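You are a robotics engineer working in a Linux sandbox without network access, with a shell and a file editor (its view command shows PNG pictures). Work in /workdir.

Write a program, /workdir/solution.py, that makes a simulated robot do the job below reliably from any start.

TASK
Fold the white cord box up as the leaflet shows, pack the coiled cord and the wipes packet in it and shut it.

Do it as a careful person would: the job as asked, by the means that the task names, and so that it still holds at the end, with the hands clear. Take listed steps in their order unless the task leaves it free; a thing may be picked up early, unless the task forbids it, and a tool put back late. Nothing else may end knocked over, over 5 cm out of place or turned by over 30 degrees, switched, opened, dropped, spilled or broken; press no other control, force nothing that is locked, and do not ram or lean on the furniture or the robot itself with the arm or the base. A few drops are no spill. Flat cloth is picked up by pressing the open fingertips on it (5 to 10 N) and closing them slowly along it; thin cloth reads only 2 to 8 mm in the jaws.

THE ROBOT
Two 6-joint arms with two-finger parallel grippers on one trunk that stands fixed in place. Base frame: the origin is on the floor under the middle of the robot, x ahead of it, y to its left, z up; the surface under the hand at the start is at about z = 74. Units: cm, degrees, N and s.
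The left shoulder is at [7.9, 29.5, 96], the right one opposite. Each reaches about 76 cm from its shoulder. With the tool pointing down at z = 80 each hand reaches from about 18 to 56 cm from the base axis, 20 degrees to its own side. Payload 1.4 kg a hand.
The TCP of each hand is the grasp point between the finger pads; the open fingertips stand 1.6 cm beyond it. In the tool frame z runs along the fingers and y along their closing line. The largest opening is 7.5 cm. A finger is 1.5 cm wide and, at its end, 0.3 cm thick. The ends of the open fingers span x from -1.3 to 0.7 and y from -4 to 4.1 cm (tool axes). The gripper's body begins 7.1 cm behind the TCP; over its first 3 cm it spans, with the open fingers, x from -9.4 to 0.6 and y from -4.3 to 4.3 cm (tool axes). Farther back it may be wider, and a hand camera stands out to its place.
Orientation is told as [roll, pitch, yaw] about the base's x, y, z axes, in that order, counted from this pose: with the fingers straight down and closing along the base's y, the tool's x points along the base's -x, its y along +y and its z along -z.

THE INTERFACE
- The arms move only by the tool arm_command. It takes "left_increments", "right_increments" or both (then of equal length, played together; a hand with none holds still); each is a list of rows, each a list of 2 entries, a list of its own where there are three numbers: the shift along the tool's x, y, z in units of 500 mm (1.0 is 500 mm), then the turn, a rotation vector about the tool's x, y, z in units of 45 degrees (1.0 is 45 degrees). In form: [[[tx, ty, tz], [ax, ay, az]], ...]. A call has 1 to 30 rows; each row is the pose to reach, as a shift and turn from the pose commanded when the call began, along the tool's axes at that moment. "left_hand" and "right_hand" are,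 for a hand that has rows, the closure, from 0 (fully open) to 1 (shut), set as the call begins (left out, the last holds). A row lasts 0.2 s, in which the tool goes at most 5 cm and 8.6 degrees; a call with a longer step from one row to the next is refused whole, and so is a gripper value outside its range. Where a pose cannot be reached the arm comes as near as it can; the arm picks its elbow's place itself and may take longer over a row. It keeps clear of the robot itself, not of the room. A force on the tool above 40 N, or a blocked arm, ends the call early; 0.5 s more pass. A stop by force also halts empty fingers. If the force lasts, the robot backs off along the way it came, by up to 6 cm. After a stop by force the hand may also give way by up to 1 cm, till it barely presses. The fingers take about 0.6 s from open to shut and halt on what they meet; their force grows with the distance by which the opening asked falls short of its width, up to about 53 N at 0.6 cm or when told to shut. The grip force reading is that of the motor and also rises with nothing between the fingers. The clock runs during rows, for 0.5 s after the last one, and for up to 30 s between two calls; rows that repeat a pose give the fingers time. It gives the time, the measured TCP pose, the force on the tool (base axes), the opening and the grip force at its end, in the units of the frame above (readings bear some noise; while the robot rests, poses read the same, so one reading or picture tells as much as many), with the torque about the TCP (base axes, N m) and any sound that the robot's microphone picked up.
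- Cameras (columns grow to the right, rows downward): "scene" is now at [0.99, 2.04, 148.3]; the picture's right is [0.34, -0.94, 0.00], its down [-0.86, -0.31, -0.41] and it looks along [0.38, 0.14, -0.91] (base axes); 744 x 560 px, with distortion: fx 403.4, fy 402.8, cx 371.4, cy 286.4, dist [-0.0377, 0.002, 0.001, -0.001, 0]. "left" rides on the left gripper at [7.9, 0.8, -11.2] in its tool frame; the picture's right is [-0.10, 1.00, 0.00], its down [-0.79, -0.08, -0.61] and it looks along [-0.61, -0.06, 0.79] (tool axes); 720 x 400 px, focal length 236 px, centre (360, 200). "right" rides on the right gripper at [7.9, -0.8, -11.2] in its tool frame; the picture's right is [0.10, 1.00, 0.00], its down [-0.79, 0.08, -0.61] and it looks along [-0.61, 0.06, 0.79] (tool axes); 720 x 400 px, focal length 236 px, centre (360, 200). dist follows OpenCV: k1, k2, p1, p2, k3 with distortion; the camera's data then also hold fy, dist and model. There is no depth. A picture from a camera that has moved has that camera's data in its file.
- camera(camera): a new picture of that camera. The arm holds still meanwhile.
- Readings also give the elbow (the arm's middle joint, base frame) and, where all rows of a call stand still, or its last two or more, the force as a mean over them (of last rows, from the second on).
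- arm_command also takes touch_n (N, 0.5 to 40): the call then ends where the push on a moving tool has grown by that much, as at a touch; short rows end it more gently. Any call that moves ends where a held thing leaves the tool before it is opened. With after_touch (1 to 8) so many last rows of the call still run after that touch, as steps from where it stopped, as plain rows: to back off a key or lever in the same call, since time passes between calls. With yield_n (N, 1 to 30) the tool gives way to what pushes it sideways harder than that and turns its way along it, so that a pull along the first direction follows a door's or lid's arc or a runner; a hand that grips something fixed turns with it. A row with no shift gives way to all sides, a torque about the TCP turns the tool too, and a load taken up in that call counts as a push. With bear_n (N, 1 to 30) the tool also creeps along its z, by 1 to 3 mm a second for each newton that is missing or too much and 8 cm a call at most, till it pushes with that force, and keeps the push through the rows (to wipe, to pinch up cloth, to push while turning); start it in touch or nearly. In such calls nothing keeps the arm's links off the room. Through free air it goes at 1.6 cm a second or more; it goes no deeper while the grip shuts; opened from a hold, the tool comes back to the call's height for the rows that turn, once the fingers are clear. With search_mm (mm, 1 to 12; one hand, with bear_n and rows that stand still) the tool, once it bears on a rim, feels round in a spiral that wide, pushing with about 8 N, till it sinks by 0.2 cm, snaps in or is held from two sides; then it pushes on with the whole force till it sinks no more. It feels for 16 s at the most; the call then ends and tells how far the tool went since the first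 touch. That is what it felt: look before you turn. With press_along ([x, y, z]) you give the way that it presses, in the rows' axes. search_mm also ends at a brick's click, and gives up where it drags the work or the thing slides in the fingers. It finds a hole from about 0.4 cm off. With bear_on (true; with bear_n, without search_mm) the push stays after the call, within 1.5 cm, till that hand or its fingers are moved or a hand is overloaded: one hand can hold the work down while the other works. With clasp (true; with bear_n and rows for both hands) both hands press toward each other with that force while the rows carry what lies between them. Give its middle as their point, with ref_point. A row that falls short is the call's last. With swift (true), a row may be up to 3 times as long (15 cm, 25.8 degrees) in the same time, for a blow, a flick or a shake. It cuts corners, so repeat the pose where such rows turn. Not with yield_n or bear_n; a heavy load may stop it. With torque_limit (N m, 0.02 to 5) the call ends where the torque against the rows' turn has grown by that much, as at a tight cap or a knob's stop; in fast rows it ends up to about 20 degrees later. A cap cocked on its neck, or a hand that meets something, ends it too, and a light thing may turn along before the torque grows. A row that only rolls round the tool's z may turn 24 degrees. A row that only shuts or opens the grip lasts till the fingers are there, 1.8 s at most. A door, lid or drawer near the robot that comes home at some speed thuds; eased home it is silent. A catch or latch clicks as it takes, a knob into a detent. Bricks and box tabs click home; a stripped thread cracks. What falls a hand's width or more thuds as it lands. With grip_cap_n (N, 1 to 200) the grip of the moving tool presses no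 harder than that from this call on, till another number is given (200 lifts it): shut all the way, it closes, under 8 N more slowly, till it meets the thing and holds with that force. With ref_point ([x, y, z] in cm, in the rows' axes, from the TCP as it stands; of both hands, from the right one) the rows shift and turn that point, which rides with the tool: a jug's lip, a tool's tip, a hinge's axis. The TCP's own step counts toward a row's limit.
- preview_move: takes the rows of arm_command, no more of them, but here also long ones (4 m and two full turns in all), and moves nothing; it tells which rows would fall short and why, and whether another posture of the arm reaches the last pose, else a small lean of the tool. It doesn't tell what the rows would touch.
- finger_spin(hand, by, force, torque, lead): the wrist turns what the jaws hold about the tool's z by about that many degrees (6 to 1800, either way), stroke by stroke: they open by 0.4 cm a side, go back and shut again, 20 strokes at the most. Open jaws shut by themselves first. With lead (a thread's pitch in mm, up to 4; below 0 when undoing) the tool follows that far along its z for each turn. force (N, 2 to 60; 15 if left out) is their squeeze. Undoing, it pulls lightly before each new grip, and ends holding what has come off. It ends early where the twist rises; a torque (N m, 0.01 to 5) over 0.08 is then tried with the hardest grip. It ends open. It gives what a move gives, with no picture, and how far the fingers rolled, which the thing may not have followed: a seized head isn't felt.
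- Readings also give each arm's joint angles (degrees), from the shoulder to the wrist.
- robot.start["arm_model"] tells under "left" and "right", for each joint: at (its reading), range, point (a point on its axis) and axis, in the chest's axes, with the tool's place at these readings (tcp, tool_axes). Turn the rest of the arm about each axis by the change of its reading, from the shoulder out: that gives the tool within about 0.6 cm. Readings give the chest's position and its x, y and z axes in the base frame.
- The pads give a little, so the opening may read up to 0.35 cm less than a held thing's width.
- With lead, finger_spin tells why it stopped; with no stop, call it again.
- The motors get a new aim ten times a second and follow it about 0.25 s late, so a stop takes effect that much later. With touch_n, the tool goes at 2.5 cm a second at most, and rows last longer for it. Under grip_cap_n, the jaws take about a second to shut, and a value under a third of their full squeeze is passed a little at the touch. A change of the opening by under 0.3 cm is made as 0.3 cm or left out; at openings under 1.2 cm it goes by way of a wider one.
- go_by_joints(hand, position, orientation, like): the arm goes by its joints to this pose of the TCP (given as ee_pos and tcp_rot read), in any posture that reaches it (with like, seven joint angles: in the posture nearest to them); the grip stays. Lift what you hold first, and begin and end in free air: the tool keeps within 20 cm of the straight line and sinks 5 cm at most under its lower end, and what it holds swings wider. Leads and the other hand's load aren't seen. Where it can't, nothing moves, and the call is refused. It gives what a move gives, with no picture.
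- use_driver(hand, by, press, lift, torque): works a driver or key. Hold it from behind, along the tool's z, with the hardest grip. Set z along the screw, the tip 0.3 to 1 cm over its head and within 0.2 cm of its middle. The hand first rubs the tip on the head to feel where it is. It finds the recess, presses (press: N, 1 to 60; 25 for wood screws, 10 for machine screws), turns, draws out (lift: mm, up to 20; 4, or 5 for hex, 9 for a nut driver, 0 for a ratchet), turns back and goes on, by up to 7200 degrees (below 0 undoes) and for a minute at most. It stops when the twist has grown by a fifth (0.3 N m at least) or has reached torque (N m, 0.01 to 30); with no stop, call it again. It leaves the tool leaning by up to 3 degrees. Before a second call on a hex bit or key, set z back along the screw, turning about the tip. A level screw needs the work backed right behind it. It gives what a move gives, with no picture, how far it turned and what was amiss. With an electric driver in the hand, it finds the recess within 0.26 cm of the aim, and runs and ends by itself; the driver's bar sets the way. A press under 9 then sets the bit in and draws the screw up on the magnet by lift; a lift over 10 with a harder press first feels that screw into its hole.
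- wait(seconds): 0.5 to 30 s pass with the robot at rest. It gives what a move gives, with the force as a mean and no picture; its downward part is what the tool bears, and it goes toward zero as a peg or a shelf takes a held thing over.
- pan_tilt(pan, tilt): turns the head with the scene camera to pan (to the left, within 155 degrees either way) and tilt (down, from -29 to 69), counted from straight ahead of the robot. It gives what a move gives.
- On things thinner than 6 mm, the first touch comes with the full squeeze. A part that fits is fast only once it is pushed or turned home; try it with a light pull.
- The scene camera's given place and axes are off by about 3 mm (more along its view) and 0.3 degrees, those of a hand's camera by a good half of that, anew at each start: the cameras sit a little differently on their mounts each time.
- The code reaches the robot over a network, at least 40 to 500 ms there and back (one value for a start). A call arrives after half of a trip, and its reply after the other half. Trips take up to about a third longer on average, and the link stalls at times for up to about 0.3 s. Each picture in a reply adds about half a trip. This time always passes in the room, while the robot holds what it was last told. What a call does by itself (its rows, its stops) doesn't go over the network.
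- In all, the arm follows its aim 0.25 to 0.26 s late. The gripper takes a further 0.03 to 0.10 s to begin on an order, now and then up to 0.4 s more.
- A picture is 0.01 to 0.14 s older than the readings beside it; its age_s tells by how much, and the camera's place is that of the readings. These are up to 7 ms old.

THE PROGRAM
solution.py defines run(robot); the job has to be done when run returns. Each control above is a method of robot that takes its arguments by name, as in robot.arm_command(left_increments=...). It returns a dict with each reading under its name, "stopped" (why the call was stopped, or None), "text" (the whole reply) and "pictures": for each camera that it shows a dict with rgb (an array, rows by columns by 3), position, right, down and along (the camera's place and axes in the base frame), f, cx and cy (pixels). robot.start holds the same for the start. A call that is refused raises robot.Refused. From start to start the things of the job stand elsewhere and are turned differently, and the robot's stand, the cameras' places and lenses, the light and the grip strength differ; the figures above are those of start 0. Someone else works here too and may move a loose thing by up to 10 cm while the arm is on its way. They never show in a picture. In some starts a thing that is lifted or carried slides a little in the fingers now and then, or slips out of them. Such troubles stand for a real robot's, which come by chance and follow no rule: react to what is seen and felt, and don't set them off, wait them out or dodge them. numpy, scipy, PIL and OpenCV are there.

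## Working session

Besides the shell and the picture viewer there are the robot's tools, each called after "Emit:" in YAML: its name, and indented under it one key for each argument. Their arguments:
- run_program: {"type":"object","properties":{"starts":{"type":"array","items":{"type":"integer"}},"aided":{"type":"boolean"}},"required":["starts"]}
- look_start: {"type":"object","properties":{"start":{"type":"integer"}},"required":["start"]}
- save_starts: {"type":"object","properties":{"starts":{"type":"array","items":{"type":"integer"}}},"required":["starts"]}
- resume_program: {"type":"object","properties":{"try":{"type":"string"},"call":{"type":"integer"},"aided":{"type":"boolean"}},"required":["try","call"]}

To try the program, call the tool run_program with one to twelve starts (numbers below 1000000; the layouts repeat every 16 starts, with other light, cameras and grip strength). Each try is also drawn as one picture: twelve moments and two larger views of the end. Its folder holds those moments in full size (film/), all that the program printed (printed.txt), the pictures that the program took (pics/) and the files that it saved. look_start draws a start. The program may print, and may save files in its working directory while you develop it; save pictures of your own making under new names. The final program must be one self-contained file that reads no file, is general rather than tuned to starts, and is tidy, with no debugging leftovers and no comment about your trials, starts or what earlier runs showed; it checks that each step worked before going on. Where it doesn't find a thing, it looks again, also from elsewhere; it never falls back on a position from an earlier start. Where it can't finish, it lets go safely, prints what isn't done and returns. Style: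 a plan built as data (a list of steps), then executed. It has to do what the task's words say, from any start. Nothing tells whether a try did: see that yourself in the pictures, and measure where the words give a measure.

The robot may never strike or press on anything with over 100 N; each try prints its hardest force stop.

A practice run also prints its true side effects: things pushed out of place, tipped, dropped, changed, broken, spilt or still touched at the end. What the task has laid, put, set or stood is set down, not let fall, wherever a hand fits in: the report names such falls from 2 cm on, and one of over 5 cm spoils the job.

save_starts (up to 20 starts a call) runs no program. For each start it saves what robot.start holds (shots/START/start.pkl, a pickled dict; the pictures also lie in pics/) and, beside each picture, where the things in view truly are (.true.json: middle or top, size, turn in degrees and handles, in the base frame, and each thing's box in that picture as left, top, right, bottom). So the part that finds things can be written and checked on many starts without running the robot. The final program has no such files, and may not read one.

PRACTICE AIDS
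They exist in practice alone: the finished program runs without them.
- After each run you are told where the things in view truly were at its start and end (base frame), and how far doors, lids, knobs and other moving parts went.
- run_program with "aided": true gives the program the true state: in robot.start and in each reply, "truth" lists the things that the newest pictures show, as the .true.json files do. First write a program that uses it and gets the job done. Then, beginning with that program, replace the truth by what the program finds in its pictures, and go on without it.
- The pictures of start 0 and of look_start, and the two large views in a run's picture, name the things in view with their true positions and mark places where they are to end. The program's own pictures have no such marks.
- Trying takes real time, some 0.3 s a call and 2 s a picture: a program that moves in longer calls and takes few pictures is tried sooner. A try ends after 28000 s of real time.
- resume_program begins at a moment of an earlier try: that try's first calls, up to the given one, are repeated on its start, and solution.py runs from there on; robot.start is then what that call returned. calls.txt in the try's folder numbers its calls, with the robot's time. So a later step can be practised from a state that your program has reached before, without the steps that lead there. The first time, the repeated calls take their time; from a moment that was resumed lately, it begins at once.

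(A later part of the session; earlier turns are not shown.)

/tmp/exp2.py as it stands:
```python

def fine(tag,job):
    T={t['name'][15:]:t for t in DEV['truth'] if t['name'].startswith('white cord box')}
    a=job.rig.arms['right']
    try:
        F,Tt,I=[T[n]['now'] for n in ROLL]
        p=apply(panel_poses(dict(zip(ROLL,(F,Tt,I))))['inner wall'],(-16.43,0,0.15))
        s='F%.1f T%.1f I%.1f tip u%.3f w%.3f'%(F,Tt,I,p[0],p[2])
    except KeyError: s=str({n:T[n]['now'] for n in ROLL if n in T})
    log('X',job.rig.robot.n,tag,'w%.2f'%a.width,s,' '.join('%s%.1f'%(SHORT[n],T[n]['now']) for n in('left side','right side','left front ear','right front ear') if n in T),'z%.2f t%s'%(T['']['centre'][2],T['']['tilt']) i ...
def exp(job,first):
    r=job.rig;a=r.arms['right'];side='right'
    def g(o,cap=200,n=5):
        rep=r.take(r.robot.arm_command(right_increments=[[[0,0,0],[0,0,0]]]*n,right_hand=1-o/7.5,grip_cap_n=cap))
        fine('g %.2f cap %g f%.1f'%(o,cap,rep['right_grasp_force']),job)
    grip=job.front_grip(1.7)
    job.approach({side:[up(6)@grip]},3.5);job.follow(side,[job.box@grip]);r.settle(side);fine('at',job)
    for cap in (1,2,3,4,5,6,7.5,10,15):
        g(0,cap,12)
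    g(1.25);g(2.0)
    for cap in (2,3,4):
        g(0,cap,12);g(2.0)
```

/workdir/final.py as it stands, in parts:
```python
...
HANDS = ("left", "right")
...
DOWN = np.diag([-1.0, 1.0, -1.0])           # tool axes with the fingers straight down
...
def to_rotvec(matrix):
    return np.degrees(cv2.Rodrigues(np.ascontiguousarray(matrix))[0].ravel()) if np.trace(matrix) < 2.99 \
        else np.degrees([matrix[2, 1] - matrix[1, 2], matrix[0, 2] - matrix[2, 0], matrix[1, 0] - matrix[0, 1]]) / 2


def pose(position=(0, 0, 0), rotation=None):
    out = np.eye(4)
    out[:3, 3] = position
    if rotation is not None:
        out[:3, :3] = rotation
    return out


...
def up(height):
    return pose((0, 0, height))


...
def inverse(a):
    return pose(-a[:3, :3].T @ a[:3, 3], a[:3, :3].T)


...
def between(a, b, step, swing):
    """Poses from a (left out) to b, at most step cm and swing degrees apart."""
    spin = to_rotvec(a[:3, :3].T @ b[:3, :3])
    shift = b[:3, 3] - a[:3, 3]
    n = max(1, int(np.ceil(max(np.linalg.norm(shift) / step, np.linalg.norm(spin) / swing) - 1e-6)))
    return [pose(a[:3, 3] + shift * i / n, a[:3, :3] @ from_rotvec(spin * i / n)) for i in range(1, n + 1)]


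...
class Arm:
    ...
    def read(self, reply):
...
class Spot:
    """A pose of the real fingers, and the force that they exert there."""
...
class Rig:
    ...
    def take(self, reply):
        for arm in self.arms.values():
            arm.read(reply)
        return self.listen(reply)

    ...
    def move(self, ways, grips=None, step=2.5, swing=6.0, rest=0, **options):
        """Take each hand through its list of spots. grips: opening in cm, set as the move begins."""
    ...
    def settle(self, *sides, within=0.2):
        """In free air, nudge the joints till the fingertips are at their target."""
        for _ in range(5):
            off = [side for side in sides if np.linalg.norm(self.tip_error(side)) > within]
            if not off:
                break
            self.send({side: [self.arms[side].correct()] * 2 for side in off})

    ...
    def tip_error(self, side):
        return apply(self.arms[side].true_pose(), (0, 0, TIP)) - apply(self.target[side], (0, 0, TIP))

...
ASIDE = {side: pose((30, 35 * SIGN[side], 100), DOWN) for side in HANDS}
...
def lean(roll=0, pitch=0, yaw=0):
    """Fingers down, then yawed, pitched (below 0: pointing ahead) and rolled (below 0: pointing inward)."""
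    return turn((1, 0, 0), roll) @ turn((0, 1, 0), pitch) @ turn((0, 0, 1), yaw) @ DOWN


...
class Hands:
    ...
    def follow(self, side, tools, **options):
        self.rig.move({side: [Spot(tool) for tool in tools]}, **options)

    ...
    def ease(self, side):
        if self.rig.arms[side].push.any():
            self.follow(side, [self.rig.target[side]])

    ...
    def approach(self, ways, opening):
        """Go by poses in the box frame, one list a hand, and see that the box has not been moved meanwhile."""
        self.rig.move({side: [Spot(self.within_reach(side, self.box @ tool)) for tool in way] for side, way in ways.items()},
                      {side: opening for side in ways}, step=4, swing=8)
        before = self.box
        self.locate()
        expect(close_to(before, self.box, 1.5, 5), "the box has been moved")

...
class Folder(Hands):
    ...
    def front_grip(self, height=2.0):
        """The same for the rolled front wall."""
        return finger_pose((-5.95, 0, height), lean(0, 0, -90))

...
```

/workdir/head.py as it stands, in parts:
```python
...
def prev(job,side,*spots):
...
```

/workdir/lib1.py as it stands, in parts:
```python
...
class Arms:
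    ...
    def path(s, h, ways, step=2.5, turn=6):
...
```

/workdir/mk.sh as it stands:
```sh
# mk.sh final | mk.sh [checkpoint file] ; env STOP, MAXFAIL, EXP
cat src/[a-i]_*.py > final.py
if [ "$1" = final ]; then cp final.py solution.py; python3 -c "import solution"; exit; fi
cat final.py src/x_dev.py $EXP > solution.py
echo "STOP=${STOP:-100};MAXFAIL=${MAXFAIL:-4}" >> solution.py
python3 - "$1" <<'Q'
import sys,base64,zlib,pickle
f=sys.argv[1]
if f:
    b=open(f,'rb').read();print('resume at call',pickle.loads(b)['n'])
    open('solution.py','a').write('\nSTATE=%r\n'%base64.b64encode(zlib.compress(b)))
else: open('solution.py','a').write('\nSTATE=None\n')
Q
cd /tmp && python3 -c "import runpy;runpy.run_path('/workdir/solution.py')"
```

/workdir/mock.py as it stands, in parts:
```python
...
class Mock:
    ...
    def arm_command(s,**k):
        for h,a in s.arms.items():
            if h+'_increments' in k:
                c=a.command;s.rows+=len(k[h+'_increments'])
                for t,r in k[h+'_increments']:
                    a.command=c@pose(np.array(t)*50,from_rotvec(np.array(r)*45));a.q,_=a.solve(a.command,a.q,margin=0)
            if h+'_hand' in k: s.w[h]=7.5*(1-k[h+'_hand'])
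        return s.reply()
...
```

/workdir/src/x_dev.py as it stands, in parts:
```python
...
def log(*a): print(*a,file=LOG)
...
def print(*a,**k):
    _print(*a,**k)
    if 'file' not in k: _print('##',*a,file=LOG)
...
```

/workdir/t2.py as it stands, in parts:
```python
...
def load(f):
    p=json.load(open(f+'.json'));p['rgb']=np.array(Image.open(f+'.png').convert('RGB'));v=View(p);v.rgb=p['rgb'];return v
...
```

```bash
cd /workdir && python3 - <<'E'
s=open('/tmp/exp2.py').read()
s=s[:s.index('    grip=job.front_grip(1.7)')]+'''    grip=job.front_grip(3.2)
    job.approach({side:[up(6)@grip]},3.5);job.follow(side,[job.box@grip]);r.settle(side);fine('at',job)
    g(0,7,12)
    for h,p in ((3.2,6),(3.2,10),(3.0,14),(2.5,14),(2.0,14),(1.5,14),(1.2,16)):
        r.move({side:[Spot(job.box@job.front_grip(h),(0,0,-p))]},step=0.3,rest=1);fine('h%.1f p%d e%s'%(h,p,r.tip_error(side)),job)
    job.ease(side);fine('eased',job)
    g(2.0);g(4.0)
'''
open('/tmp/exp3.py','w').write(s)
E
EXP=/tmp/exp3.py bash mk.sh runs/066_start5/ck_12.pkl
```

```text
resume at call 388
```

Emit:
resume_program:
  try: "066_start5"
  call: 388
  aided: true

```text
start 5: the program ran to its end; ended at 748 s after 16 calls; force stops 0; side effects: none; picture: runs/068_start5/film.png
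truly, at the start (base frame, cm): white cord box middle [32.9, 7.2, 74.1], turned -84.0 degrees; coiled cord middle [30.1, 31.1, 74.8], turned 142.0 degrees; white cord box inside top [33.0, 7.2, 74.3], turned -84.0 degrees; wipes packet middle [37.2, -19.1, 74.8], turned -38.0 degrees; white cord box right front ear middle [25.2, -4.5, 74.1], turned to -0.0 degrees (shut 90.0, open 0.0); white cord box left side middle [31.7, 17.9, 74.1], turned to -0.0 degrees (shut 90.0, open 0.0); white cord box right side middle [34.0, -3.5, 74.1], turned to -0.0 degrees (shut 90.0, open 0.0); white cord box left back ear middle [40.2, 18.8, 74.1], turned to 0.0 degrees (shut 90.0, open 0.0); white cord box front wall middle [24.3, 6.2, 74.1], turned to -0.0 degrees (shut 90.0, open 0.0); white cord box left front ear middle [22.9, 16.9, 74.1], turned to -0.0 degrees (shut 90.0, open 0.0); white cord box wall top middle [21.6, 6.0, 74.1], turned to -0.0 degrees (shut 90.0, open 0.0); white cord box inner wall middle [19.0, 5.7, 74.1], turned to 0.0 degrees (shut 90.0, open 0.0); white cord box right back ear middle [42.5, -2.6, 74.1], turned to 0.0 degrees (shut 90.0, open 0.0); white cord box left lid wing middle [48.7, 18.6, 74.1], turned to 0.0 degrees (shut 90.0, open 0.0); white cord box back wall middle [41.4, 8.1, 74.1], turned to -0.0 degrees (shut 90.0, open 0.0); white cord box lid middle [49.5, 8.9, 74.1], turned to -0.0 degrees (shut 90.0, open 0.0)
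truly, at the end (base frame, cm): white cord box middle [31.2, -2.0, 74.2], turned -1.0 degrees; coiled cord middle [46.8, 39.3, 74.8], turned 76.0 degrees; white cord box inside top [31.2, -1.8, 74.3], turned -1.0 degrees; wipes packet middle [51.3, -14.4, 74.8], turned 0.0 degrees; white cord box front wall middle [31.1, -8.3, 76.5], turned to 89.5 degrees (shut 90.0, open 0.0); white cord box inner wall middle [31.1, -7.5, 76.7], turned to 100.3 degrees (shut 90.0, open 0.0); white cord box wall top middle [31.1, -7.9, 78.9], turned to 78.7 degrees (shut 90.0, open 0.0); white cord box left front ear middle [25.6, -7.8, 76.6], turned to 89.6 degrees (shut 90.0, open 0.0); white cord box left side middle [22.8, -1.8, 76.5], turned to 88.8 degrees (shut 90.0, open 0.0); white cord box right side middle [39.7, -2.1, 76.5], turned to 88.8 degrees (shut 90.0, open 0.0); white cord box left back ear middle [25.5, 4.1, 76.6], turned to 89.5 degrees (shut 90.0, open 0.0); white cord box right back ear middle [37.1, 4.0, 76.6], turned to 85.8 degrees (shut 90.0, open 0.0); white cord box back wall middle [31.4, 6.7, 74.2], turned to -0.0 degrees (shut 90.0, open 0.0); white cord box lid middle [31.5, 14.7, 74.2], turned to 0.1 degrees (shut 90.0, open 0.0); orange patch cord middle [29.3, -31.0, 74.2]; orange plug middle [42.9, -28.6, 74.5], turned -90.0 degrees
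truly, parts that move: white cord box right front ear turns from 90 (shut) to 0 (open) degrees: -0 at the start, -0 to -0 on the way, -0 at the end; white cord box left side turns from 90 (shut) to 0 (open) degrees: -0 at the start, -0 to 88.8 on the way, 88.8 at the end; white cord box right side turns from 90 (shut) to 0 (open) degrees: -0 at the start, -0 to 88.8 on the way, 88.8 at the end; white cord box left back ear turns from 90 (shut) to 0 (open) degrees: 0 at the start, 0 to 89.6 on the way, 89.5 at the end; white cord box front wall turns from 90 (shut) to 0 (open) degrees: -0 at the start, -0 to 90 on the way, 89.5 at the end; white cord box left front ear turns from 90 (shut) to 0 (open) degrees: -0 at the start, -0 to 90 on the way, 89.6 at the end; white cord box wall top turns from 90 (shut) to 0 (open) degrees: -0 at the start, -0 to 78.8 on the way, 78.7 at the end; white cord box inner wall turns from 90 (shut) to 0 (open) degrees: 0 at the start, 0 to 108.2 on the way, 100.3 at the end
calls 404 Ls89 Rs89 Lf90 Lb90 Rb86 F90 T79 I100 | 31.2 -2.0 74.2 y89.0 t0 C(46.8 39.3 74.8 y76 t0) W(51.3 -14.4 74.8 y0 t0) None
```

```bash
cd /workdir && grep "^X" runs/068_start5/log.txt | cut -c1-150
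```

```text
X 393 at w3.46 F89.7 T69.9 I108.2 tip u-5.475 w0.370 Ls88.4 Rs88.4 Lf89.6 z74.20 t0
X 394 g 0.00 cap 7 f5.5 w1.03 F89.6 T70.8 I105.2 tip u-5.298 w0.372 Ls88.4 Rs88.3 Lf89.6 z74.20 t0
X 395 h3.2 p6 e[-0.16 -0.13  0.03] w1.03 F89.6 T70.8 I105.2 tip u-5.298 w0.372 Ls88.4 Rs88.3 Lf89.6 z74.10 t0
X 396 h3.2 p10 e[-0.16 -0.16 -0.02] w1.03 F89.6 T70.8 I105.2 tip u-5.298 w0.372 Ls88.4 Rs88.3 Lf89.6 z74.10 t0
X 397 h3.0 p14 e[-0.14 -0.13 -0.38] w1.06 F89.6 T70.8 I105.2 tip u-5.298 w0.372 Ls88.4 Rs88.3 Lf89.6 z74.10 t0
X 398 h2.5 p14 e[-0.16 -0.14 -0.43] w1.10 F89.6 T70.8 I105.2 tip u-5.298 w0.372 Ls88.3 Rs88.3 Lf89.6 z74.10 t0
X 399 h2.0 p14 e[-0.16 -0.12 -0.16] w1.10 F89.6 T70.8 I105.2 tip u-5.298 w0.372 Ls88.3 Rs88.3 Lf89.6 z74.10 t0
X 400 h1.5 p14 e[-0.17 -0.1   0.06] w1.14 F89.6 T70.8 I105.3 tip u-5.306 w0.371 Ls88.3 Rs88.3 Lf89.6 z74.10 t0
X 401 h1.2 p16 e[-0.08 -0.11 -1.07] w0.91 F90.0 T78.8 I101.6 tip u-5.636 w0.262 Ls88.7 Rs88.7 Lf90.0 z74.10 t0
X 402 eased w0.91 F90.0 T78.8 I101.6 tip u-5.636 w0.262 Ls88.7 Rs88.7 Lf89.8 z74.20 t0
X 403 g 2.00 cap 200 f0.2 w2.01 F89.5 T78.7 I100.3 tip u-5.521 w0.271 Ls88.8 Rs88.8 Lf89.6 z74.20 t0
X 404 g 4.00 cap 200 f0.1 w4.03 F89.5 T78.7 I100.3 tip u-5.521 w0.271 Ls88.8 Rs88.8 Lf89.6 z74.20 t0
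```

```bash
cd /workdir && python3 - <<'E'
s=open('/tmp/exp2.py').read()
s=s[:s.index('    grip=job.front_grip(1.7)')]+'''    grip=job.front_grip(2.0)
    job.approach({side:[up(6)@grip]},3.5);job.follow(side,[job.box@grip]);r.settle(side);fine('at',job)
    g(0,10,12)
    for h,p in ((2.0,8),(1.7,12),(1.4,15),(1.1,18),(0.8,20),(0.8,24)):
        r.move({side:[Spot(job.box@job.front_grip(h),(0,0,-p))]},step=0.3,rest=1);fine('h%.1f p%d e%s'%(h,p,r.tip_error(side)),job)
    job.ease(side);fine('eased',job)
    g(2.0);g(4.0)
'''
open('/tmp/exp3.py','w').write(s)
E
EXP=/tmp/exp3.py bash mk.sh runs/066_start5/ck_12.pkl
```

```text
resume at call 388
```

Emit:
resume_program:
  try: "066_start5"
  call: 388
  aided: true

```text
start 5: the program ran to its end; ended at 748 s after 15 calls; force stops 0; side effects: cord box is still touched; picture: runs/069_start5/film.png
truly, at the start (base frame, cm): white cord box middle [32.9, 7.2, 74.1], turned -84.0 degrees; coiled cord middle [30.1, 31.1, 74.8], turned 142.0 degrees; white cord box inside top [33.0, 7.2, 74.3], turned -84.0 degrees; wipes packet middle [37.2, -19.1, 74.8], turned -38.0 degrees; white cord box right front ear middle [25.2, -4.5, 74.1], turned to -0.0 degrees (shut 90.0, open 0.0); white cord box left side middle [31.7, 17.9, 74.1], turned to -0.0 degrees (shut 90.0, open 0.0); white cord box right side middle [34.0, -3.5, 74.1], turned to -0.0 degrees (shut 90.0, open 0.0); white cord box left back ear middle [40.2, 18.8, 74.1], turned to 0.0 degrees (shut 90.0, open 0.0); white cord box front wall middle [24.3, 6.2, 74.1], turned to -0.0 degrees (shut 90.0, open 0.0); white cord box left front ear middle [22.9, 16.9, 74.1], turned to -0.0 degrees (shut 90.0, open 0.0); white cord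 box wall top middle [21.6, 6.0, 74.1], turned to -0.0 degrees (shut 90.0, open 0.0); white cord box inner wall middle [19.0, 5.7, 74.1], turned to 0.0 degrees (shut 90.0, open 0.0); white cord box right back ear middle [42.5, -2.6, 74.1], turned to 0.0 degrees (shut 90.0, open 0.0); white cord box left lid wing middle [48.7, 18.6, 74.1], turned to 0.0 degrees (shut 90.0, open 0.0); white cord box back wall middle [41.4, 8.1, 74.1], turned to -0.0 degrees (shut 90.0, open 0.0); white cord box lid middle [49.5, 8.9, 74.1], turned to -0.0 degrees (shut 90.0, open 0.0)
truly, at the end (base frame, cm): white cord box middle [31.1, -1.8, 74.2], turned -1.0 degrees; coiled cord middle [46.8, 39.3, 74.8], turned 76.0 degrees; white cord box inside top [31.1, -1.7, 74.3], turned -1.0 degrees; wipes packet middle [51.3, -14.4, 74.8], turned 0.0 degrees; white cord box front wall middle [31.1, -8.1, 76.5], turned to 89.4 degrees (shut 90.0, open 0.0); white cord box inner wall middle [31.1, -7.4, 76.6], turned to 97.2 degrees (shut 90.0, open 0.0); white cord box wall top middle [31.1, -7.8, 78.9], turned to 81.8 degrees (shut 90.0, open 0.0); white cord box left front ear middle [25.6, -7.7, 76.6], turned to 89.6 degrees (shut 90.0, open 0.0); white cord box left side middle [22.7, -1.7, 76.5], turned to 88.8 degrees (shut 90.0, open 0.0); white cord box right side middle [39.6, -1.9, 76.5], turned to 88.8 degrees (shut 90.0, open 0.0); white cord box left back ear middle [25.4, 4.2, 76.6], turned to 89.3 degrees (shut 90.0, open 0.0); white cord box right back ear middle [37.0, 4.2, 76.6], turned to 85.8 degrees (shut 90.0, open 0.0); white cord box back wall middle [31.2, 6.8, 74.1], turned to -0.0 degrees (shut 90.0, open 0.0); orange patch cord middle [29.3, -31.0, 74.2];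 white cord box lid middle [31.3, 14.9, 74.2], turned to 0.0 degrees (shut 90.0, open 0.0); orange plug middle [42.9, -28.6, 74.5], turned -90.0 degrees
truly, parts that move: white cord box right front ear turns from 90 (shut) to 0 (open) degrees: -0 at the start, -0 to -0 on the way, -0 at the end; white cord box left side turns from 90 (shut) to 0 (open) degrees: -0 at the start, -0 to 88.8 on the way, 88.8 at the end; white cord box right side turns from 90 (shut) to 0 (open) degrees: -0 at the start, -0 to 88.8 on the way, 88.8 at the end; white cord box left back ear turns from 90 (shut) to 0 (open) degrees: 0 at the start, 0 to 89.6 on the way, 89.3 at the end; white cord box front wall turns from 90 (shut) to 0 (open) degrees: -0 at the start, -0 to 89.9 on the way, 89.4 at the end; white cord box left front ear turns from 90 (shut) to 0 (open) degrees: -0 at the start, -0 to 89.8 on the way, 89.6 at the end; white cord box wall top turns from 90 (shut) to 0 (open) degrees: -0 at the start, -0 to 82.2 on the way, 81.8 at the end; white cord box inner wall turns from 90 (shut) to 0 (open) degrees: 0 at the start, 0 to 108.2 on the way, 97.2 at the end
calls 403 Ls89 Rs89 Lf90 Lb89 Rb86 F89 T82 I97 | 31.1 -1.8 74.2 y89.4 t0 C(46.8 39.3 74.8 y76 t0) W(51.3 -14.4 74.8 y0 t0) [(396, 'click, click')]
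```

```bash
cd /workdir && grep -E "^X|SOUND|STOP" runs/069_start5/log.txt | cut -c1-150
```

```text
X 393 at w3.46 F89.7 T69.9 I108.2 tip u-5.475 w0.370 Ls88.4 Rs88.4 Lf89.6 z74.20 t0
X 394 g 0.00 cap 10 f12.6 w0.91 F89.9 T72.3 I107.9 tip u-5.639 w0.338 Ls88.4 Rs88.4 Lf89.6 z74.30 t0
X 395 h2.0 p8 e[-0.37 -0.08  0.03] w0.91 F89.9 T72.3 I107.9 tip u-5.639 w0.338 Ls88.4 Rs88.4 Lf89.6 z74.20 t0
   SOUND 396 heard: click, click
X 396 h1.7 p12 e[-0.36 -0.06  0.11] w0.91 F89.6 T80.3 I100.1 tip u-5.634 w0.249 Ls88.7 Rs88.7 Lf89.6 z74.10 t0
X 397 h1.4 p15 e[-0.27 -0.06 -0.68] w0.91 F89.6 T81.8 I98.7 tip u-5.639 w0.232 Ls88.8 Rs88.7 Lf89.6 z74.20 t0
X 398 h1.1 p18 e[-0.18 -0.04 -0.99] w0.91 F89.6 T82.1 I98.2 tip u-5.622 w0.228 Ls88.8 Rs88.8 Lf89.7 z74.10 t0
X 399 h0.8 p20 e[-0.19 -0.03 -0.71] w0.91 F89.6 T82.1 I98.2 tip u-5.622 w0.228 Ls88.8 Rs88.8 Lf89.7 z74.10 t0
X 400 h0.8 p24 e[-0.21 -0.03 -0.72] w0.91 F89.6 T82.2 I98.2 tip u-5.630 w0.227 Ls88.8 Rs88.8 Lf89.7 z74.10 t0
X 401 eased w0.91 F89.6 T82.2 I98.2 tip u-5.630 w0.227 Ls88.8 Rs88.8 Lf89.8 z74.10 t0
X 402 g 2.00 cap 200 f0.2 w2.01 F89.4 T81.8 I97.2 tip u-5.515 w0.236 Ls88.8 Rs88.8 Lf89.6 z74.10 t0
X 403 g 4.00 cap 200 f0.0 w4.03 F89.4 T81.8 I97.2 tip u-5.515 w0.236 Ls88.8 Rs88.8 Lf89.6 z74.20 t0
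```

```bash
cd /workdir && for s in 0 2 14 15; do echo == $s; grep -E "^##" runs/066_start$s/log.txt | cut -c1-420 | head -8; done
```

```text
== 0
## Could not gauge the left hand in steep poses: the hand does not hold the wipes.
##   at call 79  | 41.3 10.5 74.1 y65.5 t0
## Could not gauge the left hand in steep poses: a move was cut short: stopped in row 9 (right hand): the arm was blocked (arm near the robot's body); the commanded pose is now the measured one.
##   at call 86  | 41.3 10.5 74.1 y65.5 t0
## Could not gauge the left hand in steep poses: a move was cut short: right hand out of reach, approached as far as the arm can: row 9 (row 9: the arm would meet the robot's body; short by 1.5 cm and 2.0 degrees).
##   at call 93  | 41.3 10.5 74.1 y65.5 t0
## Could not gauge the left hand in steep poses: a move was cut short: right hand out of reach, approached as far as the arm can: row 9 (row 9: the arm would meet the robot's body; short by 1.5 cm and 2.0 degrees).
##   at call 100  | 41.3 10.5 74.1 y65.5 t0
== 2
## Could not gauge the left hand in steep poses: a move was cut short: left hand out of reach, approached as far as the arm can: row 2 (row 2: the arm would meet the robot's body; short by 0.6 cm and 0.0 degrees).
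##   at call 111  | 28.9 -1.9 74.1 y33.6 t0
## Could not gauge the left hand in steep poses: a move was cut short: left hand out of reach, approached as far as the arm can: row 2 (row 2: the arm would meet the robot's body; short by 0.5 cm and 0.0 degrees).
##   at call 125  | 28.9 -1.9 74.1 y33.6 t0
## Could not gauge the left hand in steep poses: a move was cut short: left hand out of reach, approached as far as the arm can: row 1 (row 1: the arm would meet the robot's body; short by 0.6 cm and 1.0 degrees).
##   at call 138  | 28.9 -1.9 74.1 y33.6 t0
## Could not gauge the left hand in steep poses: a move was cut short: left hand out of reach, approached as far as the arm can: row 2 (row 2: the arm would meet the robot's body; short by 0.5 cm and 0.0 degrees).
##   at call 149  | 28.9 -1.9 74.1 y33.6 t0
== 14
## Could not roll the front wall over the ears: a move was cut short: right hand out of reach, approached as far as the arm can: row 1 (row 1: the arm can't take that pose from this posture; short by 0.0 cm and 4.0 degrees).
##   at call 367 T70 | 32.2 0.7 74.2 y87.2 t0
## Could not click the tabs home: a move was cut short: right hand out of reach, approached as far as the arm can: row 3 (row 3: the arm would meet the robot's body; short by 0.5 cm and 1.0 degrees).
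##   at call 393 Lb91 F90 T70 I108 | 32.2 0.7 74.2 y87.3 t0
## Could not click the tabs home: the tabs have not clicked.
##   at call 428 Lb91 Rb89 T70 | 31.5 3.9 74.2 y94.5 t0
## Could not click the tabs home: the box has been moved.
##   at call 432 Lb91 Rb89 T70 | 31.5 3.9 74.2 y94.5 t0
== 15
## Could not fold the lid's left wing: the left lid wing is not between the fingers.
##   at call 467 Ls89 Lf90 Rf90 F89 T81 I98 D6 Rw85 | 37.4 -6.0 74.1 y89.9 t0
## Could not fold the lid's left wing: a move was cut short: stopped in row 3 (left hand): the force on the tool passed its limit at 40 N (the readings are from after the stop); the commanded pose is now the measured one.
## Could not let go: the left arm cannot reach [26. 17. 89.].
## Could not let go: the left arm cannot reach [26. 17. 89.].
## Could not let go: the left arm cannot reach [26. 17. 89.].
## Could not let go: the left arm cannot reach [26. 17. 89.].
##   at call 479 Ls89 Rs89 Lf90 Rf90 Lb91 Rb87 F89 T81 I98 B47 | 37.4 -6.0 74.1 y90.0 t0
```

```bash
cd /workdir && grep -n -B6 -m1 "^## Could" runs/066_start2/log.txt | cut -c1-220; echo; grep -n -B8 -m2 "^## Could" runs/066_start14/log.txt | cut -c1-200
```

```text
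87-102 arrange:1361>carry_blank:1400  l(4.4 13.4 1.6) e(0.4 -0.8 0.1) p(0 0 0) w0.00 r(4.2 14.3 1.3) e(0.2 0.1 -0.2) p(0 0 0) w0.00 |  | 28.9 -1.9 74.1 y33.6 t0
88-103 arrange:1361>carry_blank:1400  l(3.8 14.1 1.6) e(-0.2 -0.2 0.1) p(0 0 0) w0.00 r(3.9 14.3 1.5) e(-0.1 -0.0 0.0) p(0 0 0) w0.00 |  | 28.9 -1.9 74.1 y33.6 t0
89-104 arrange:1361>carry_blank:1400  l(3.8 14.6 1.3) e(-0.2 0.3 -0.2) p(0 0 0) w0.00 |  | 28.9 -1.9 74.1 y33.6 t0
90-105 arrange:1361>carry_blank:1400  l(4.2 13.9 1.7) e(0.2 -0.3 0.2) p(0 0 0) w0.00 |  | 28.9 -1.9 74.1 y33.6 t0
91-106 arrange:1361>carry_blank:1400  l(3.9 14.3 1.4) e(-0.1 0.1 -0.1) p(0 0 0) w0.00 |  | 28.9 -1.9 74.1 y33.6 t0
92-107 arrange:1361>carry_blank:1401  l(3.8 14.5 1.1) e(-0.2 1.2 -0.1) p(-0 -8 0) w0.00 r(3.9 14.1 0.6) e(-0.1 0.9 -0.6) p(0 -8 0) w0.00 |  | 28.9 -1.9 74.1 y33.6 t0
93:## Could not gauge the left hand in steep poses: a move was cut short: left hand out of reach, approached as far as the arm can: row 2 (row 2: the arm would meet the robot's body; short by 0.6 cm and 0.0 degrees).

353-358 roll_front_wall:1123  r(-0.0 5.4 1.8) e(-0.0 -0.3 0.1) p(-0 0 -2) w1.56 | Ls88 Rs88 Lf90 Rf90 Lb91 Rb89 F89 T77 I92 | 32.2 0.6 74.2 y87.6 t0
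354-359 roll_front_wall:1123  r(0.0 5.6 1.7) e(0.0 -0.1 0.0) p(0 0 -2) w1.56 | Ls88 Rs88 Lf90 Rf90 Lb91 Rb89 F89 T77 I92 | 32.2 0.6 74.1 y87.6 t0
355-360 roll_front_wall:1124>seat_tabs:1131  r(0.1 5.6 1.8) e(0.1 -0.4 0.1) p(0 0 0) w1.56 | Ls88 Rs88 Lf90 Rf90 Lb91 Rb89 F89 T77 I92 | 32.2 0.6 74.1 y87.6 t0
356-   STOP 361 stopped in row 3 (right hand): the held thing left the tool; the commanded pose is now the measured one
357-361 roll_front_wall:1124>seat_tabs:1132  r(0.1 5.6 1.8) e(0.1 -0.3 0.1) p(0 0 0) w0.86 | Ls88 Rs88 Lf90 Rf90 Lb91 Rb89 F90 T72 I109 | 32.2 0.8 74.2 y87.3 t0
358-362 roll_front_wall:1124>seat_tabs:1132  l(-4.0 34.8 24.3) e(-0.1 0.1 -0.0) p(0 0 0) w0.00 r(0.2 5.7 1.8) e(0.2 -0.3 0.1) p(0 0 0) w0.86 | Ls88 Rs88 Lf90 Rf90 Lb91 Rb89 F90 T72 I109 | 32.2 0.8 74.
359-363 roll_front_wall:1124>seat_tabs:1133  r(0.2 5.8 1.7) e(0.2 -0.2 -0.0) p(0 0 -10) w0.86 | Ls88 Rs88 Lf90 Rf90 Lb91 Rb89 F90 T72 I108 | 32.2 0.7 74.2 y87.3 t1
360-364 roll_front_wall:1124>seat_tabs:1134  r(0.1 5.7 1.8) e(0.1 -0.3 0.1) p(0 0 -10) w1.26 | Ls88 Rs88 Lf90 Rf90 Lb91 Rb89 F90 T70 I108 | 32.2 0.7 74.2 y87.3 t0
361:## Could not roll the front wall over the ears: a move was cut short: right hand out of reach, approached as far as the arm can: row 1 (row 1: the arm can't take that pose from this posture; short
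--
385-383 click_tabs:1147  r(-5.4 7.9 3.9) e(-0.9 2.0 -2.0) p(0 0 0) w0.00 | Ls88 Rs88 Lf90 Rf90 Lb91 Rb89 F90 T70 I108 | 32.2 0.7 74.2 y87.3 t0
386-384 click_tabs:1148  r(-5.5 7.6 3.7) e(-1.0 1.7 -2.2) p(0 0 0) w0.00 | Ls88 Rs88 Lf90 Rf90 Lb91 Rb89 F90 T70 I108 | 32.2 0.7 74.2 y87.3 t0
387-385 click_tabs:1148  r(-5.0 7.1 4.6) e(-0.5 1.2 -1.3) p(0 0 0) w0.00 | Ls88 Rs88 Lf90 Rf90 Lb91 Rb89 F90 T70 I108 | 32.2 0.7 74.2 y87.3 t0
388-386 click_tabs:1148  r(-5.1 7.1 4.4) e(-0.6 1.2 -1.5) p(0 0 0) w0.00 | Ls88 Rs88 Lf90 Rf90 Lb91 Rb89 F90 T70 I108 | 32.2 0.7 74.2 y87.3 t0
389-387 click_tabs:1148  r(-5.1 7.2 4.2) e(-0.6 1.3 -1.7) p(0 0 0) w0.00 | Ls88 Rs88 Lf90 Rf90 Lb91 Rb89 F90 T70 I108 | 32.2 0.7 74.2 y87.3 t0
390-388 click_tabs:1148  r(-5.1 7.2 4.2) e(-0.6 1.3 -1.7) p(0 0 0) w0.00 | Ls88 Rs88 Lf90 Rf90 Lb91 Rb89 F90 T70 I108 | 32.2 0.7 74.2 y87.3 t0
391-389 click_tabs:1150  r(-5.7 9.5 0.6) e(-1.2 3.6 -4.5) p(0 0 -15) w0.00 | Ls88 Rs88 Lf90 Rf90 Lb91 Rb89 F90 T70 I108 | 32.2 0.7 74.2 y87.3 t0
392-390 click_tabs:1152  r(-5.9 9.9 0.1) e(-1.4 4.0 -5.0) p(0 0 -27) w0.00 | Ls88 Rs88 Lf90 Rf90 Lb91 Rb89 F90 T70 I108 | 32.2 0.7 74.2 y87.3 t0
393:## Could not click the tabs home: a move was cut short: right hand out of reach, approached as far as the arm can: row 3 (row 3: the arm would meet the robot's body; short by 0.5 cm and 1.0 degree
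```

```bash
cd /workdir && ls runs/066_start14 | head -30; grep -E "^ *36[0-6]" runs/066_start14/calls.txt | cut -c1-400; python3 - <<'E'
import pickle
s=pickle.load(open('shots/14/start.pkl','rb')) if __import__('os').path.exists('shots/14/start.pkl') else None
print(s['arm_model']['right']['range'])
E
```

```text
calls.txt
ck_01.pkl
ck_02.pkl
ck_03.pkl
ck_04.pkl
ck_05.pkl
ck_06.pkl
ck_07.pkl
ck_08.pkl
ck_09.pkl
ck_10.pkl
ck_11.pkl
ck_111.pkl
ck_112.pkl
ck_12.pkl
film
film.png
log.txt
pics
printed.txt
solution.py
360 739.8 s arm_command
361 741.6 s arm_command
362 742.7 s arm_command
363 744.8 s arm_command
364 747.2 s arm_command
365 748.9 s arm_command
366 750.8 s arm_command
[[-148.0, 173.0], [-88.0, 118.0], [0.0, 0.0], [2.0, 175.0], [-88.0, 88.0], [2.0, 178.0], [-118.0, 118.0]]
```

```bash
cd /workdir && cat > /tmp/exp4.py <<'E'

def exp(job,first):
    r=job.rig;job.rig.move({side:[Spot(ASIDE[side])] for side in HANDS},step=4)
    a=r.arms['right'];out=[]
    for name,R in (('y0',lean()),('y30',lean(0,0,30)),('y-30',lean(0,0,-30)),('y60',lean(0,0,60)),('y-60',lean(0,0,-60)),('y90',lean(0,0,90)),('y-90',lean(0,0,-90)),('p20',lean(0,20)),('p-15',lean(0,-15)),('r25',lean(25))):
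      for z in (75,80,88):
        for y in (-24,-16,-8,0,8):
            xs=np.arange(36,11.9,-1.0)
            rows=[inverse(a.command)@pose((x,y,z),R) for x in xs]
            rep=r.robot.preview_move(right_increments=[[(w[:3,3]/50).tolist(),(to_rotvec(w[:3,:3])/45).tolist()] for w in rows])
            out.append((name,z,y,rep['text']))
    pickle.dump(out,open('prev.pkl','wb'))
E
EXP=/tmp/exp4.py bash mk.sh
```

```text
(no output)
```

Emit:
run_program:
  starts: [14]
  aided: true

```text
start 14: the program ran to its end; ended at 62 s after 151 calls; force stops 0; side effects: none; picture: runs/070_start14/film.png
truly, at the start (base frame, cm): white cord box middle [28.1, 5.0, 74.1], turned -97.0 degrees; coiled cord middle [41.5, 25.6, 74.8], turned 137.0 degrees; white cord box inside top [28.2, 5.0, 74.3], turned -97.0 degrees; wipes packet middle [34.0, -15.7, 74.8], turned -133.0 degrees; white cord box right side middle [26.7, -5.7, 74.1], turned to 0.0 degrees (shut 90.0, open 0.0); white cord box right back ear middle [35.2, -6.7, 74.1], turned to 0.0 degrees (shut 90.0, open 0.0); white cord box right front ear middle [17.9, -4.5, 74.1], turned to -0.0 degrees (shut 90.0, open 0.0); white cord box back wall middle [36.6, 3.9, 74.1], turned to -0.0 degrees (shut 90.0, open 0.0); white cord box front wall middle [19.5, 6.1, 74.1], turned to -0.0 degrees (shut 90.0, open 0.0); white cord box wall top middle [16.8, 6.4, 74.1], turned to -0.0 degrees (shut 90.0, open 0.0); white cord box right lid wing middle [43.7, -6.8, 74.1], turned to 0.0 degrees (shut 90.0, open 0.0); white cord box left side middle [29.4, 15.7, 74.1], turned to 0.0 degrees (shut 90.0, open 0.0); white cord box inner wall middle [14.2, 6.8, 74.1], turned to -0.0 degrees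 (shut 90.0, open 0.0); white cord box left back ear middle [37.9, 14.6, 74.1], turned to 0.0 degrees (shut 90.0, open 0.0); white cord box left front ear middle [20.7, 16.8, 74.1], turned to -0.0 degrees (shut 90.0, open 0.0); white cord box lid middle [44.7, 2.9, 74.1], turned to -0.0 degrees (shut 90.0, open 0.0)
truly, at the end (base frame, cm): white cord box middle [28.1, 5.0, 74.1], turned -97.0 degrees; coiled cord middle [41.5, 25.6, 74.8], turned 137.0 degrees; white cord box inside top [28.2, 5.0, 74.3], turned -97.0 degrees; wipes packet middle [34.0, -15.7, 74.8], turned -133.0 degrees; orange patch cord middle [29.3, -36.0, 74.2]; blue patch cord middle [28.9, -45.4, 74.2]; orange plug middle [42.9, -33.6, 74.5], turned -90.0 degrees; orange plug middle [42.9, -38.4, 74.5], turned -90.0 degrees; blue plug middle [42.5, -43.0, 74.5], turned -90.0 degrees; blue plug middle [42.5, -47.8, 74.5], turned -90.0 degrees; white cord box left side middle [29.4, 15.7, 74.1], turned to 0.0 degrees (shut 90.0, open 0.0); white cord box left front ear middle [20.7, 16.8, 74.1], turned to -0.0 degrees (shut 90.0, open 0.0); teal plug middle [42.9, -52.4, 74.5], turned -90.0 degrees; white cord box left back ear middle [37.9, 14.6, 74.1], turned to 0.0 degrees (shut 90.0, open 0.0); light source middle [56.8, -46.0, 78.6], turned -90.0 degrees; white cord box left lid wing middle [46.2, 12.5, 74.1], turned to 0.0 degrees (shut 90.0, open 0.0)
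truly, parts that move: white cord box right side turns from 90 (shut) to 0 (open) degrees: 0 at the start, 0 to 0 on the way, 0 at the end; white cord box right back ear turns from 90 (shut) to 0 (open) degrees: 0 at the start, 0 to 0 on the way, 0 at the end; white cord box right front ear turns from 90 (shut) to 0 (open) degrees: -0 at the start, -0 to -0 on the way, -0 at the end; white cord box back wall turns from 90 (shut) to 0 (open) degrees: -0 at the start, -0 to -0 on the way, -0 at the end; white cord box front wall turns from 90 (shut) to 0 (open) degrees: -0 at the start, -0 to -0 on the way, -0 at the end; white cord box wall top turns from 90 (shut) to 0 (open) degrees: -0 at the start, -0 to -0 on the way, -0 at the end; white cord box right lid wing turns from 90 (shut) to 0 (open) degrees: 0 at the start, 0 to 0 on the way, 0 at the end; white cord box left side turns from 90 (shut) to 0 (open) degrees: 0 at the start, 0 to 0 on the way, 0 at the end
calls 151  | 28.1 5.0 74.1 y-6.9 t0 C(41.5 25.6 74.8 y137 t0) W(34.0 -15.7 74.8 y-133 t0) None
```

```bash
cd /workdir && python3 - <<'E'
import pickle,glob
o=pickle.load(open(sorted(glob.glob('runs/070*/prev.pkl'))[-1],'rb'))
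print(o[2][3][:1500])
E
```

```text
right hand would fall short: row 12, 13, 14, 15, 16, 17, 18, 19, 20, 21, 22, 23, 24, 25 (row 12: the arm would meet the robot's body; short by 0.5 cm and 0.0 degrees; no clear posture reaches the last pose from here)
```

```bash
cd /workdir && python3 - <<'E'
import pickle,glob,re,collections
o=pickle.load(open(sorted(glob.glob('runs/070*/prev.pkl'))[-1],'rb'))
T=collections.defaultdict(list)
for n,z,y,t in o:
    m=re.search(r'short: row ([\d, ]+) \(row \d+: ([^;]*)',t)
    if not m: T[n,z].append('   ok  ');continue
    rows=[int(x) for x in m.group(1).split(',')]
    T[n,z].append('%3d%s%s'%(37-rows[0],'B' if 'body' in m.group(2) else 'P' if 'posture' in m.group(2) else '?',('  ' if rows==list(range(rows[0],26)) else '* '))+' ')
print('y           -24    -16    -8     0     8')
for k,v in T.items(): print('%-6s%3d'%k,''.join(v))
E
```

```text
y           -24    -16    -8     0     8
y0     75  25B    25B    25B    25B    25B   
y0     80  19B    16B    16B    16B    16B   
y0     88  19B      ok     ok     ok   36?*  
y30    75  24B    24B    24B    23B    23B   
y30    80  19B    19B    19B    19B    19B   
y30    88  20B      ok     ok     ok   36?*  
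y-30   75  24B    24B    24B    24B    24B   
y-30   80  19B    19B    19B    19B    19B   
y-30   88  16B      ok     ok     ok     ok  
y60    75  21B    21B    21B    21B    21B   
y60    80  21B    21B    21B    21B    21B   
y60    88  15B    14B      ok     ok   36?*  
y-60   75  22B    22B    22B    22B    24?   
y-60   80  21B    21B    21B    21B    24?   
y-60   88  17B    12B    14?    19?    24?   
y90    75  22B    22B    22B    22B    22B   
y90    80  22B    22B    22B    22B    22B   
y90    88  16B      ok     ok     ok   36?*  
y-90   75  22B    23?    36?    36?    36?   
y-90   80  22B    23?    36?    36?    36?   
y-90   88  18B    23?    36?    36?    36?   
p20    75  15B    15B    15B    15B    36?*  
p20    80  17B    17B    17B    17B    36?*  
p20    88  14B      ok     ok   36?*   36?*  
p-15   75  29B    29B    29B    29B    29B   
p-15   80  22B    18B    18B    18B    18B   
p-15   88  23B      ok     ok     ok     ok  
r25    75  26B    26B    26B    26B    26B   
r25    80  20B    17B    16B    16B    16B   
r25    88  22B    16B    16B    16B    16B   
```

```bash
cd /workdir && cat > /tmp/exp4.py <<'E'

def exp(job,first):
    r=job.rig;job.rig.move({side:[Spot(ASIDE[side])] for side in HANDS},step=4)
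    a=r.arms['right']
    def go(T,tag):
        rows=[inverse(a.command)@w for w in between(a.command,T,4,8)]
        rep=r.take(r.robot.arm_command(right_increments=[[(w[:3,3]/50).tolist(),(to_rotvec(w[:3,:3])/45).tolist()] for w in rows+rows[-1:]*2]))
        a.command=T
        log('X',tag,T[:3,3],'->',rep['right_ee_pos'],rep['right_tcp_rot'],rep['stopped'],re.findall('.*reach.*',rep['text']))
    P=pose((30,-30,86),DOWN)
    go(pose((35,-30,95),DOWN),'a');go(P,'b')
    go(pose((30,-30,80),DOWN),'c');go(pose((14,-30,80),DOWN),'into');go(pose((30,-30,80),DOWN),'back');go(pose((35,-30,95),DOWN),'a');go(P,'b')
    rep=r.take(r.robot.go_by_joints(hand='right',position=[35,-30,95],orientation=[0,0,0]));log('X gbj',rep['right_ee_pos'],rep['right_tcp_rot'],rep['text'][:600])
    a.command=pose((35,-30,95),DOWN);go(P,'b')
    go(pose((35,-30,95),DOWN),'a');go(P,'b')
    go(pose((64,-30,86),DOWN),'far');go(pose((35,-30,95),DOWN),'a');go(P,'b')
E
EXP=/tmp/exp4.py bash mk.sh; cat mock.py | head -70
```

```text
import pickle,json,sys,time,traceback
src=open('final.py').read()
exec(src)
NEAR={1:26,6:30}
FAR=[61,74,63,67,69,67,78,69,62,63,69,64,69,64,63,69]
class Mock:
    class Refused(Exception): pass
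    def __init__(s,st):
        s.start=st;s.arms={h:Arm(h,st) for h in HANDS};s.w={h:7.5 for h in HANDS};s.n=0;s.rows=0
    def reply(s):
        r={'stopped':None,'text':''};s.n+=1
        for h,a in s.arms.items():
            r[h+'_ee_pos']=a.command[:3,3];r[h+'_tcp_rot']=Rotation.from_matrix(a.command[:3,:3]@DOWN).as_euler('xyz',degrees=True)
            q=np.zeros(7);q[JOINTS]=a.q;r[h+'_joint angles']=q;r[h+'_gripper_width']=s.w[h];r[h+'_ft_force']=[0,0,0]
        return r
    def arm_command(s,**k):
        for h,a in s.arms.items():
            if h+'_increments' in k:
                c=a.command;s.rows+=len(k[h+'_increments'])
                for t,r in k[h+'_increments']:
                    a.command=c@pose(np.array(t)*50,from_rotvec(np.array(r)*45));a.q,_=a.solve(a.command,a.q,margin=0)
            if h+'_hand' in k: s.w[h]=7.5*(1-k[h+'_hand'])
        return s.reply()
    def wait(s,**k): return s.reply()
_expect=expect
def expect(c,m):
    if 'reach' in m or 'follow' in m or 'clasp' in m: _expect(c,m)
def settle(self,*a,**k): pass
Rig.settle=settle;Rig.sight=lambda *a:True;Rig.hand_view=lambda *a:None
Rig.press_to=lambda self,side,tool,opening,limit,within=0:self.move({side:[Spot(tool)]},{side:opening})
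RES={'side':80,'ear':91,'wing':88,'back wall':43}
def confirm(self,name,lo,hi):
    self.aside()
    if name=='front wall': self.angles.update(ROLLED)
    else: self.angles[name]=RES.get(name,RES.get(name.split()[-1]))
    self.angles.setdefault('lid',0)
Job.is_packed=lambda *a:True;Hands.confirm=confirm;Hands.locate=lambda s:None;Hands.measure=lambda s,n:10
Job.spot_thing=lambda s,n,v,l=0:(lambda f:f if -85<heading(f)<95 else f@flat_pose(0,0,180))(s.lying[n])
_pd=Job.put_down
def put_down(s,name,tool,o):
    _pd(s,name,tool,o);tools=[tool];s.lying[name]=flat_pose(*(tools[-1]@inverse(s.g))[:2,3],heading(tools[-1]@inverse(s.g)),TABLE_Z);OUT.append('%s->%s'%(name[0],s.lying[name][:2,3].round().astype(int)))
Job.put_down=put_down
_pu=Job.pick_up
def pick_up(s,*a): s.g=_pu(s,*a);return s.g
Job.pick_up=pick_up
_cb=Job.carry_blank
def cb(s,g): _cb(s,g);OUT.append('carry->%s %.0f'%(s.box[:2,3].round().astype(int),heading(s.box)))
Job.carry_blank=cb
RIGHT={8:-20,9:-20}
for s in map(int,sys.argv[1:]) if sys.argv[1:] else range(16):
    st=pickle.load(open(f'shots/{s}/start.pkl','rb'));tr={t['name']:t for t in json.load(open(f'shots/{s}/pics/000_scene.true.json'))['things']}
    for c in HANDS: tr={**{t['name']:t for t in json.load(open(f'shots/{s}/pics/000_{c}.true.json'))['things']},**tr}
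    job=Job(Mock(st));OUT=[];t0=time.time()
    job.rig.move({side: [Spot(ASIDE[side])] for side in HANDS}, step=4)
    b=tr['white cord box'];job.box=flat_pose(*b['centre'][:2],(b['yaw']+90+180)%360-180,TABLE_Z)
    job.lying={n:flat_pose(*tr[k]['centre'][:2],tr[k]['yaw'],TABLE_Z) for n,k in(('cord','coiled cord'),('wipes','wipes packet'))}
    table=job.table=Table.__new__(Table);table.near=NEAR.get(s,20);table.far=FAR[s];table.right=RIGHT.get(s,min(-24,job.lying['wipes'][1,3]-5))
    def find_mat(v): return (MAP[...,0]>table.near)&(MAP[...,0]<table.far)&(MAP[...,1]>table.right)&(MAP[...,1]<48)
    import inspect,textwrap
    a=src.index('        x = max(33, table.near + 7)');exec(textwrap.dedent(src[a:src.index('        for name in THINGS',a)]).replace('self','job'))
    for st in PLAN[1:]:
        try:
            if st[1]: job.arrange(st[1])
            st[2](job,*st[3:])
        except Failure as e:
            OUT.append('FAIL[%s: %s @%s]'%(st[0],e,[f.lineno for f in traceback.extract_tb(e.__traceback__)][1:3]));job.let_go()
            job.angles.update(ROLLED if 'roll' in st[0] else {'back wall':43,'lid':0} if 'raise' in st[0] else {})
    print(s,job.rig.robot.n,job.rig.robot.rows,'%.0fs'%(time.time()-t0),' '.join(OUT),flush=True)
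```

Emit:
run_program:
  starts: [9]
  aided: true

```text
start 9: the program ran to its end; ended at 28 s after 15 calls; force stops 0; side effects: none; picture: runs/071_start9/film.png
truly, at the start (base frame, cm): white cord box middle [29.4, 15.6, 74.1], turned -108.0 degrees; coiled cord middle [49.0, 33.3, 74.8], turned -151.0 degrees; white cord box inside top [29.6, 15.5, 74.3], turned -108.0 degrees; wipes packet middle [22.5, -16.3, 74.8], turned -30.0 degrees; white cord box right side middle [26.0, 5.4, 74.1], turned to 0.0 degrees (shut 90.0, open 0.0); white cord box right back ear middle [34.1, 2.7, 74.1], turned to 0.0 degrees (shut 90.0, open 0.0); white cord box right front ear middle [17.6, 8.2, 74.1], turned to -0.0 degrees (shut 90.0, open 0.0); white cord box left front ear middle [24.4, 28.6, 74.1], turned to -0.0 degrees (shut 90.0, open 0.0); white cord box right lid wing middle [42.5, 1.0, 74.1], turned to 0.0 degrees (shut 90.0, open 0.0); white cord box left side middle [32.8, 25.8, 74.1], turned to -0.0 degrees (shut 90.0, open 0.0); white cord box back wall middle [37.6, 12.8, 74.1], turned to -0.0 degrees (shut 90.0, open 0.0); white cord box front wall middle [21.2, 18.3, 74.1], turned to -0.0 degrees (shut 90.0, open 0.0); white cord box left back ear middle [40.9, 23.1, 74.1], turned to 0.0 degrees (shut 90.0, open 0.0); white cord box lid middle [45.3, 10.3, 74.1], turned to -0.0 degrees (shut 90.0, open 0.0); white cord box wall top middle [18.7, 19.1, 74.1], turned to -0.0 degrees (shut 90.0, open 0.0); white cord box inner wall middle [16.1, 20.0, 74.1], turned to -0.0 degrees (shut 90.0, open 0.0)
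truly, at the end (base frame, cm): white cord box middle [29.4, 15.6, 74.1], turned -108.0 degrees; coiled cord middle [49.0, 33.3, 74.8], turned -151.0 degrees; white cord box inside top [29.6, 15.5, 74.3], turned -108.0 degrees; wipes packet middle [22.5, -16.3, 74.8], turned -30.0 degrees; orange patch cord middle [29.3, -31.0, 74.2]; blue patch cord middle [28.9, -40.4, 74.2]; orange plug middle [42.9, -28.6, 74.5], turned -90.0 degrees; orange plug middle [42.9, -33.4, 74.5], turned -90.0 degrees; white cord box left front ear middle [24.4, 28.6, 74.1], turned to -0.0 degrees (shut 90.0, open 0.0); blue plug middle [42.5, -38.0, 74.5], turned -90.0 degrees; white cord box left side middle [32.8, 25.8, 74.1], turned to -0.0 degrees (shut 90.0, open 0.0); white cord box left back ear middle [40.9, 23.1, 74.1], turned to 0.0 degrees (shut 90.0, open 0.0); white cord box front wall middle [21.2, 18.3, 74.1], turned to -0.0 degrees (shut 90.0, open 0.0); white cord box wall top middle [18.7, 19.1, 74.1], turned to -0.0 degrees (shut 90.0, open 0.0); white cord box inner wall middle [16.1, 20.0, 74.1], turned to -0.0 degrees (shut 90.0, open 0.0); white cord box back wall middle [37.6, 12.8, 74.1], turned to -0.0 degrees (shut 90.0, open 0.0)
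truly, parts that move: white cord box right side turns from 90 (shut) to 0 (open) degrees: 0 at the start, 0 to 0 on the way, 0 at the end; white cord box right back ear turns from 90 (shut) to 0 (open) degrees: 0 at the start, 0 to 0 on the way, 0 at the end; white cord box right front ear turns from 90 (shut) to 0 (open) degrees: -0 at the start, -0 to -0 on the way, -0 at the end; white cord box left front ear turns from 90 (shut) to 0 (open) degrees: -0 at the start, -0 to -0 on the way, -0 at the end; white cord box right lid wing turns from 90 (shut) to 0 (open) degrees: 0 at the start, 0 to 0 on the way, 0 at the end; white cord box left side turns from 90 (shut) to 0 (open) degrees: -0 at the start, -0 to -0 on the way, -0 at the end; white cord box back wall turns from 90 (shut) to 0 (open) degrees: -0 at the start, -0 to -0 on the way, -0 at the end; white cord box front wall turns from 90 (shut) to 0 (open) degrees: -0 at the start, -0 to -0 on the way, -0 at the end
calls 15  | 29.4 15.6 74.1 y-18.5 t0 C(49.0 33.3 74.8 y-151 t0) W(22.5 -16.3 74.8 y-30 t0) None
```

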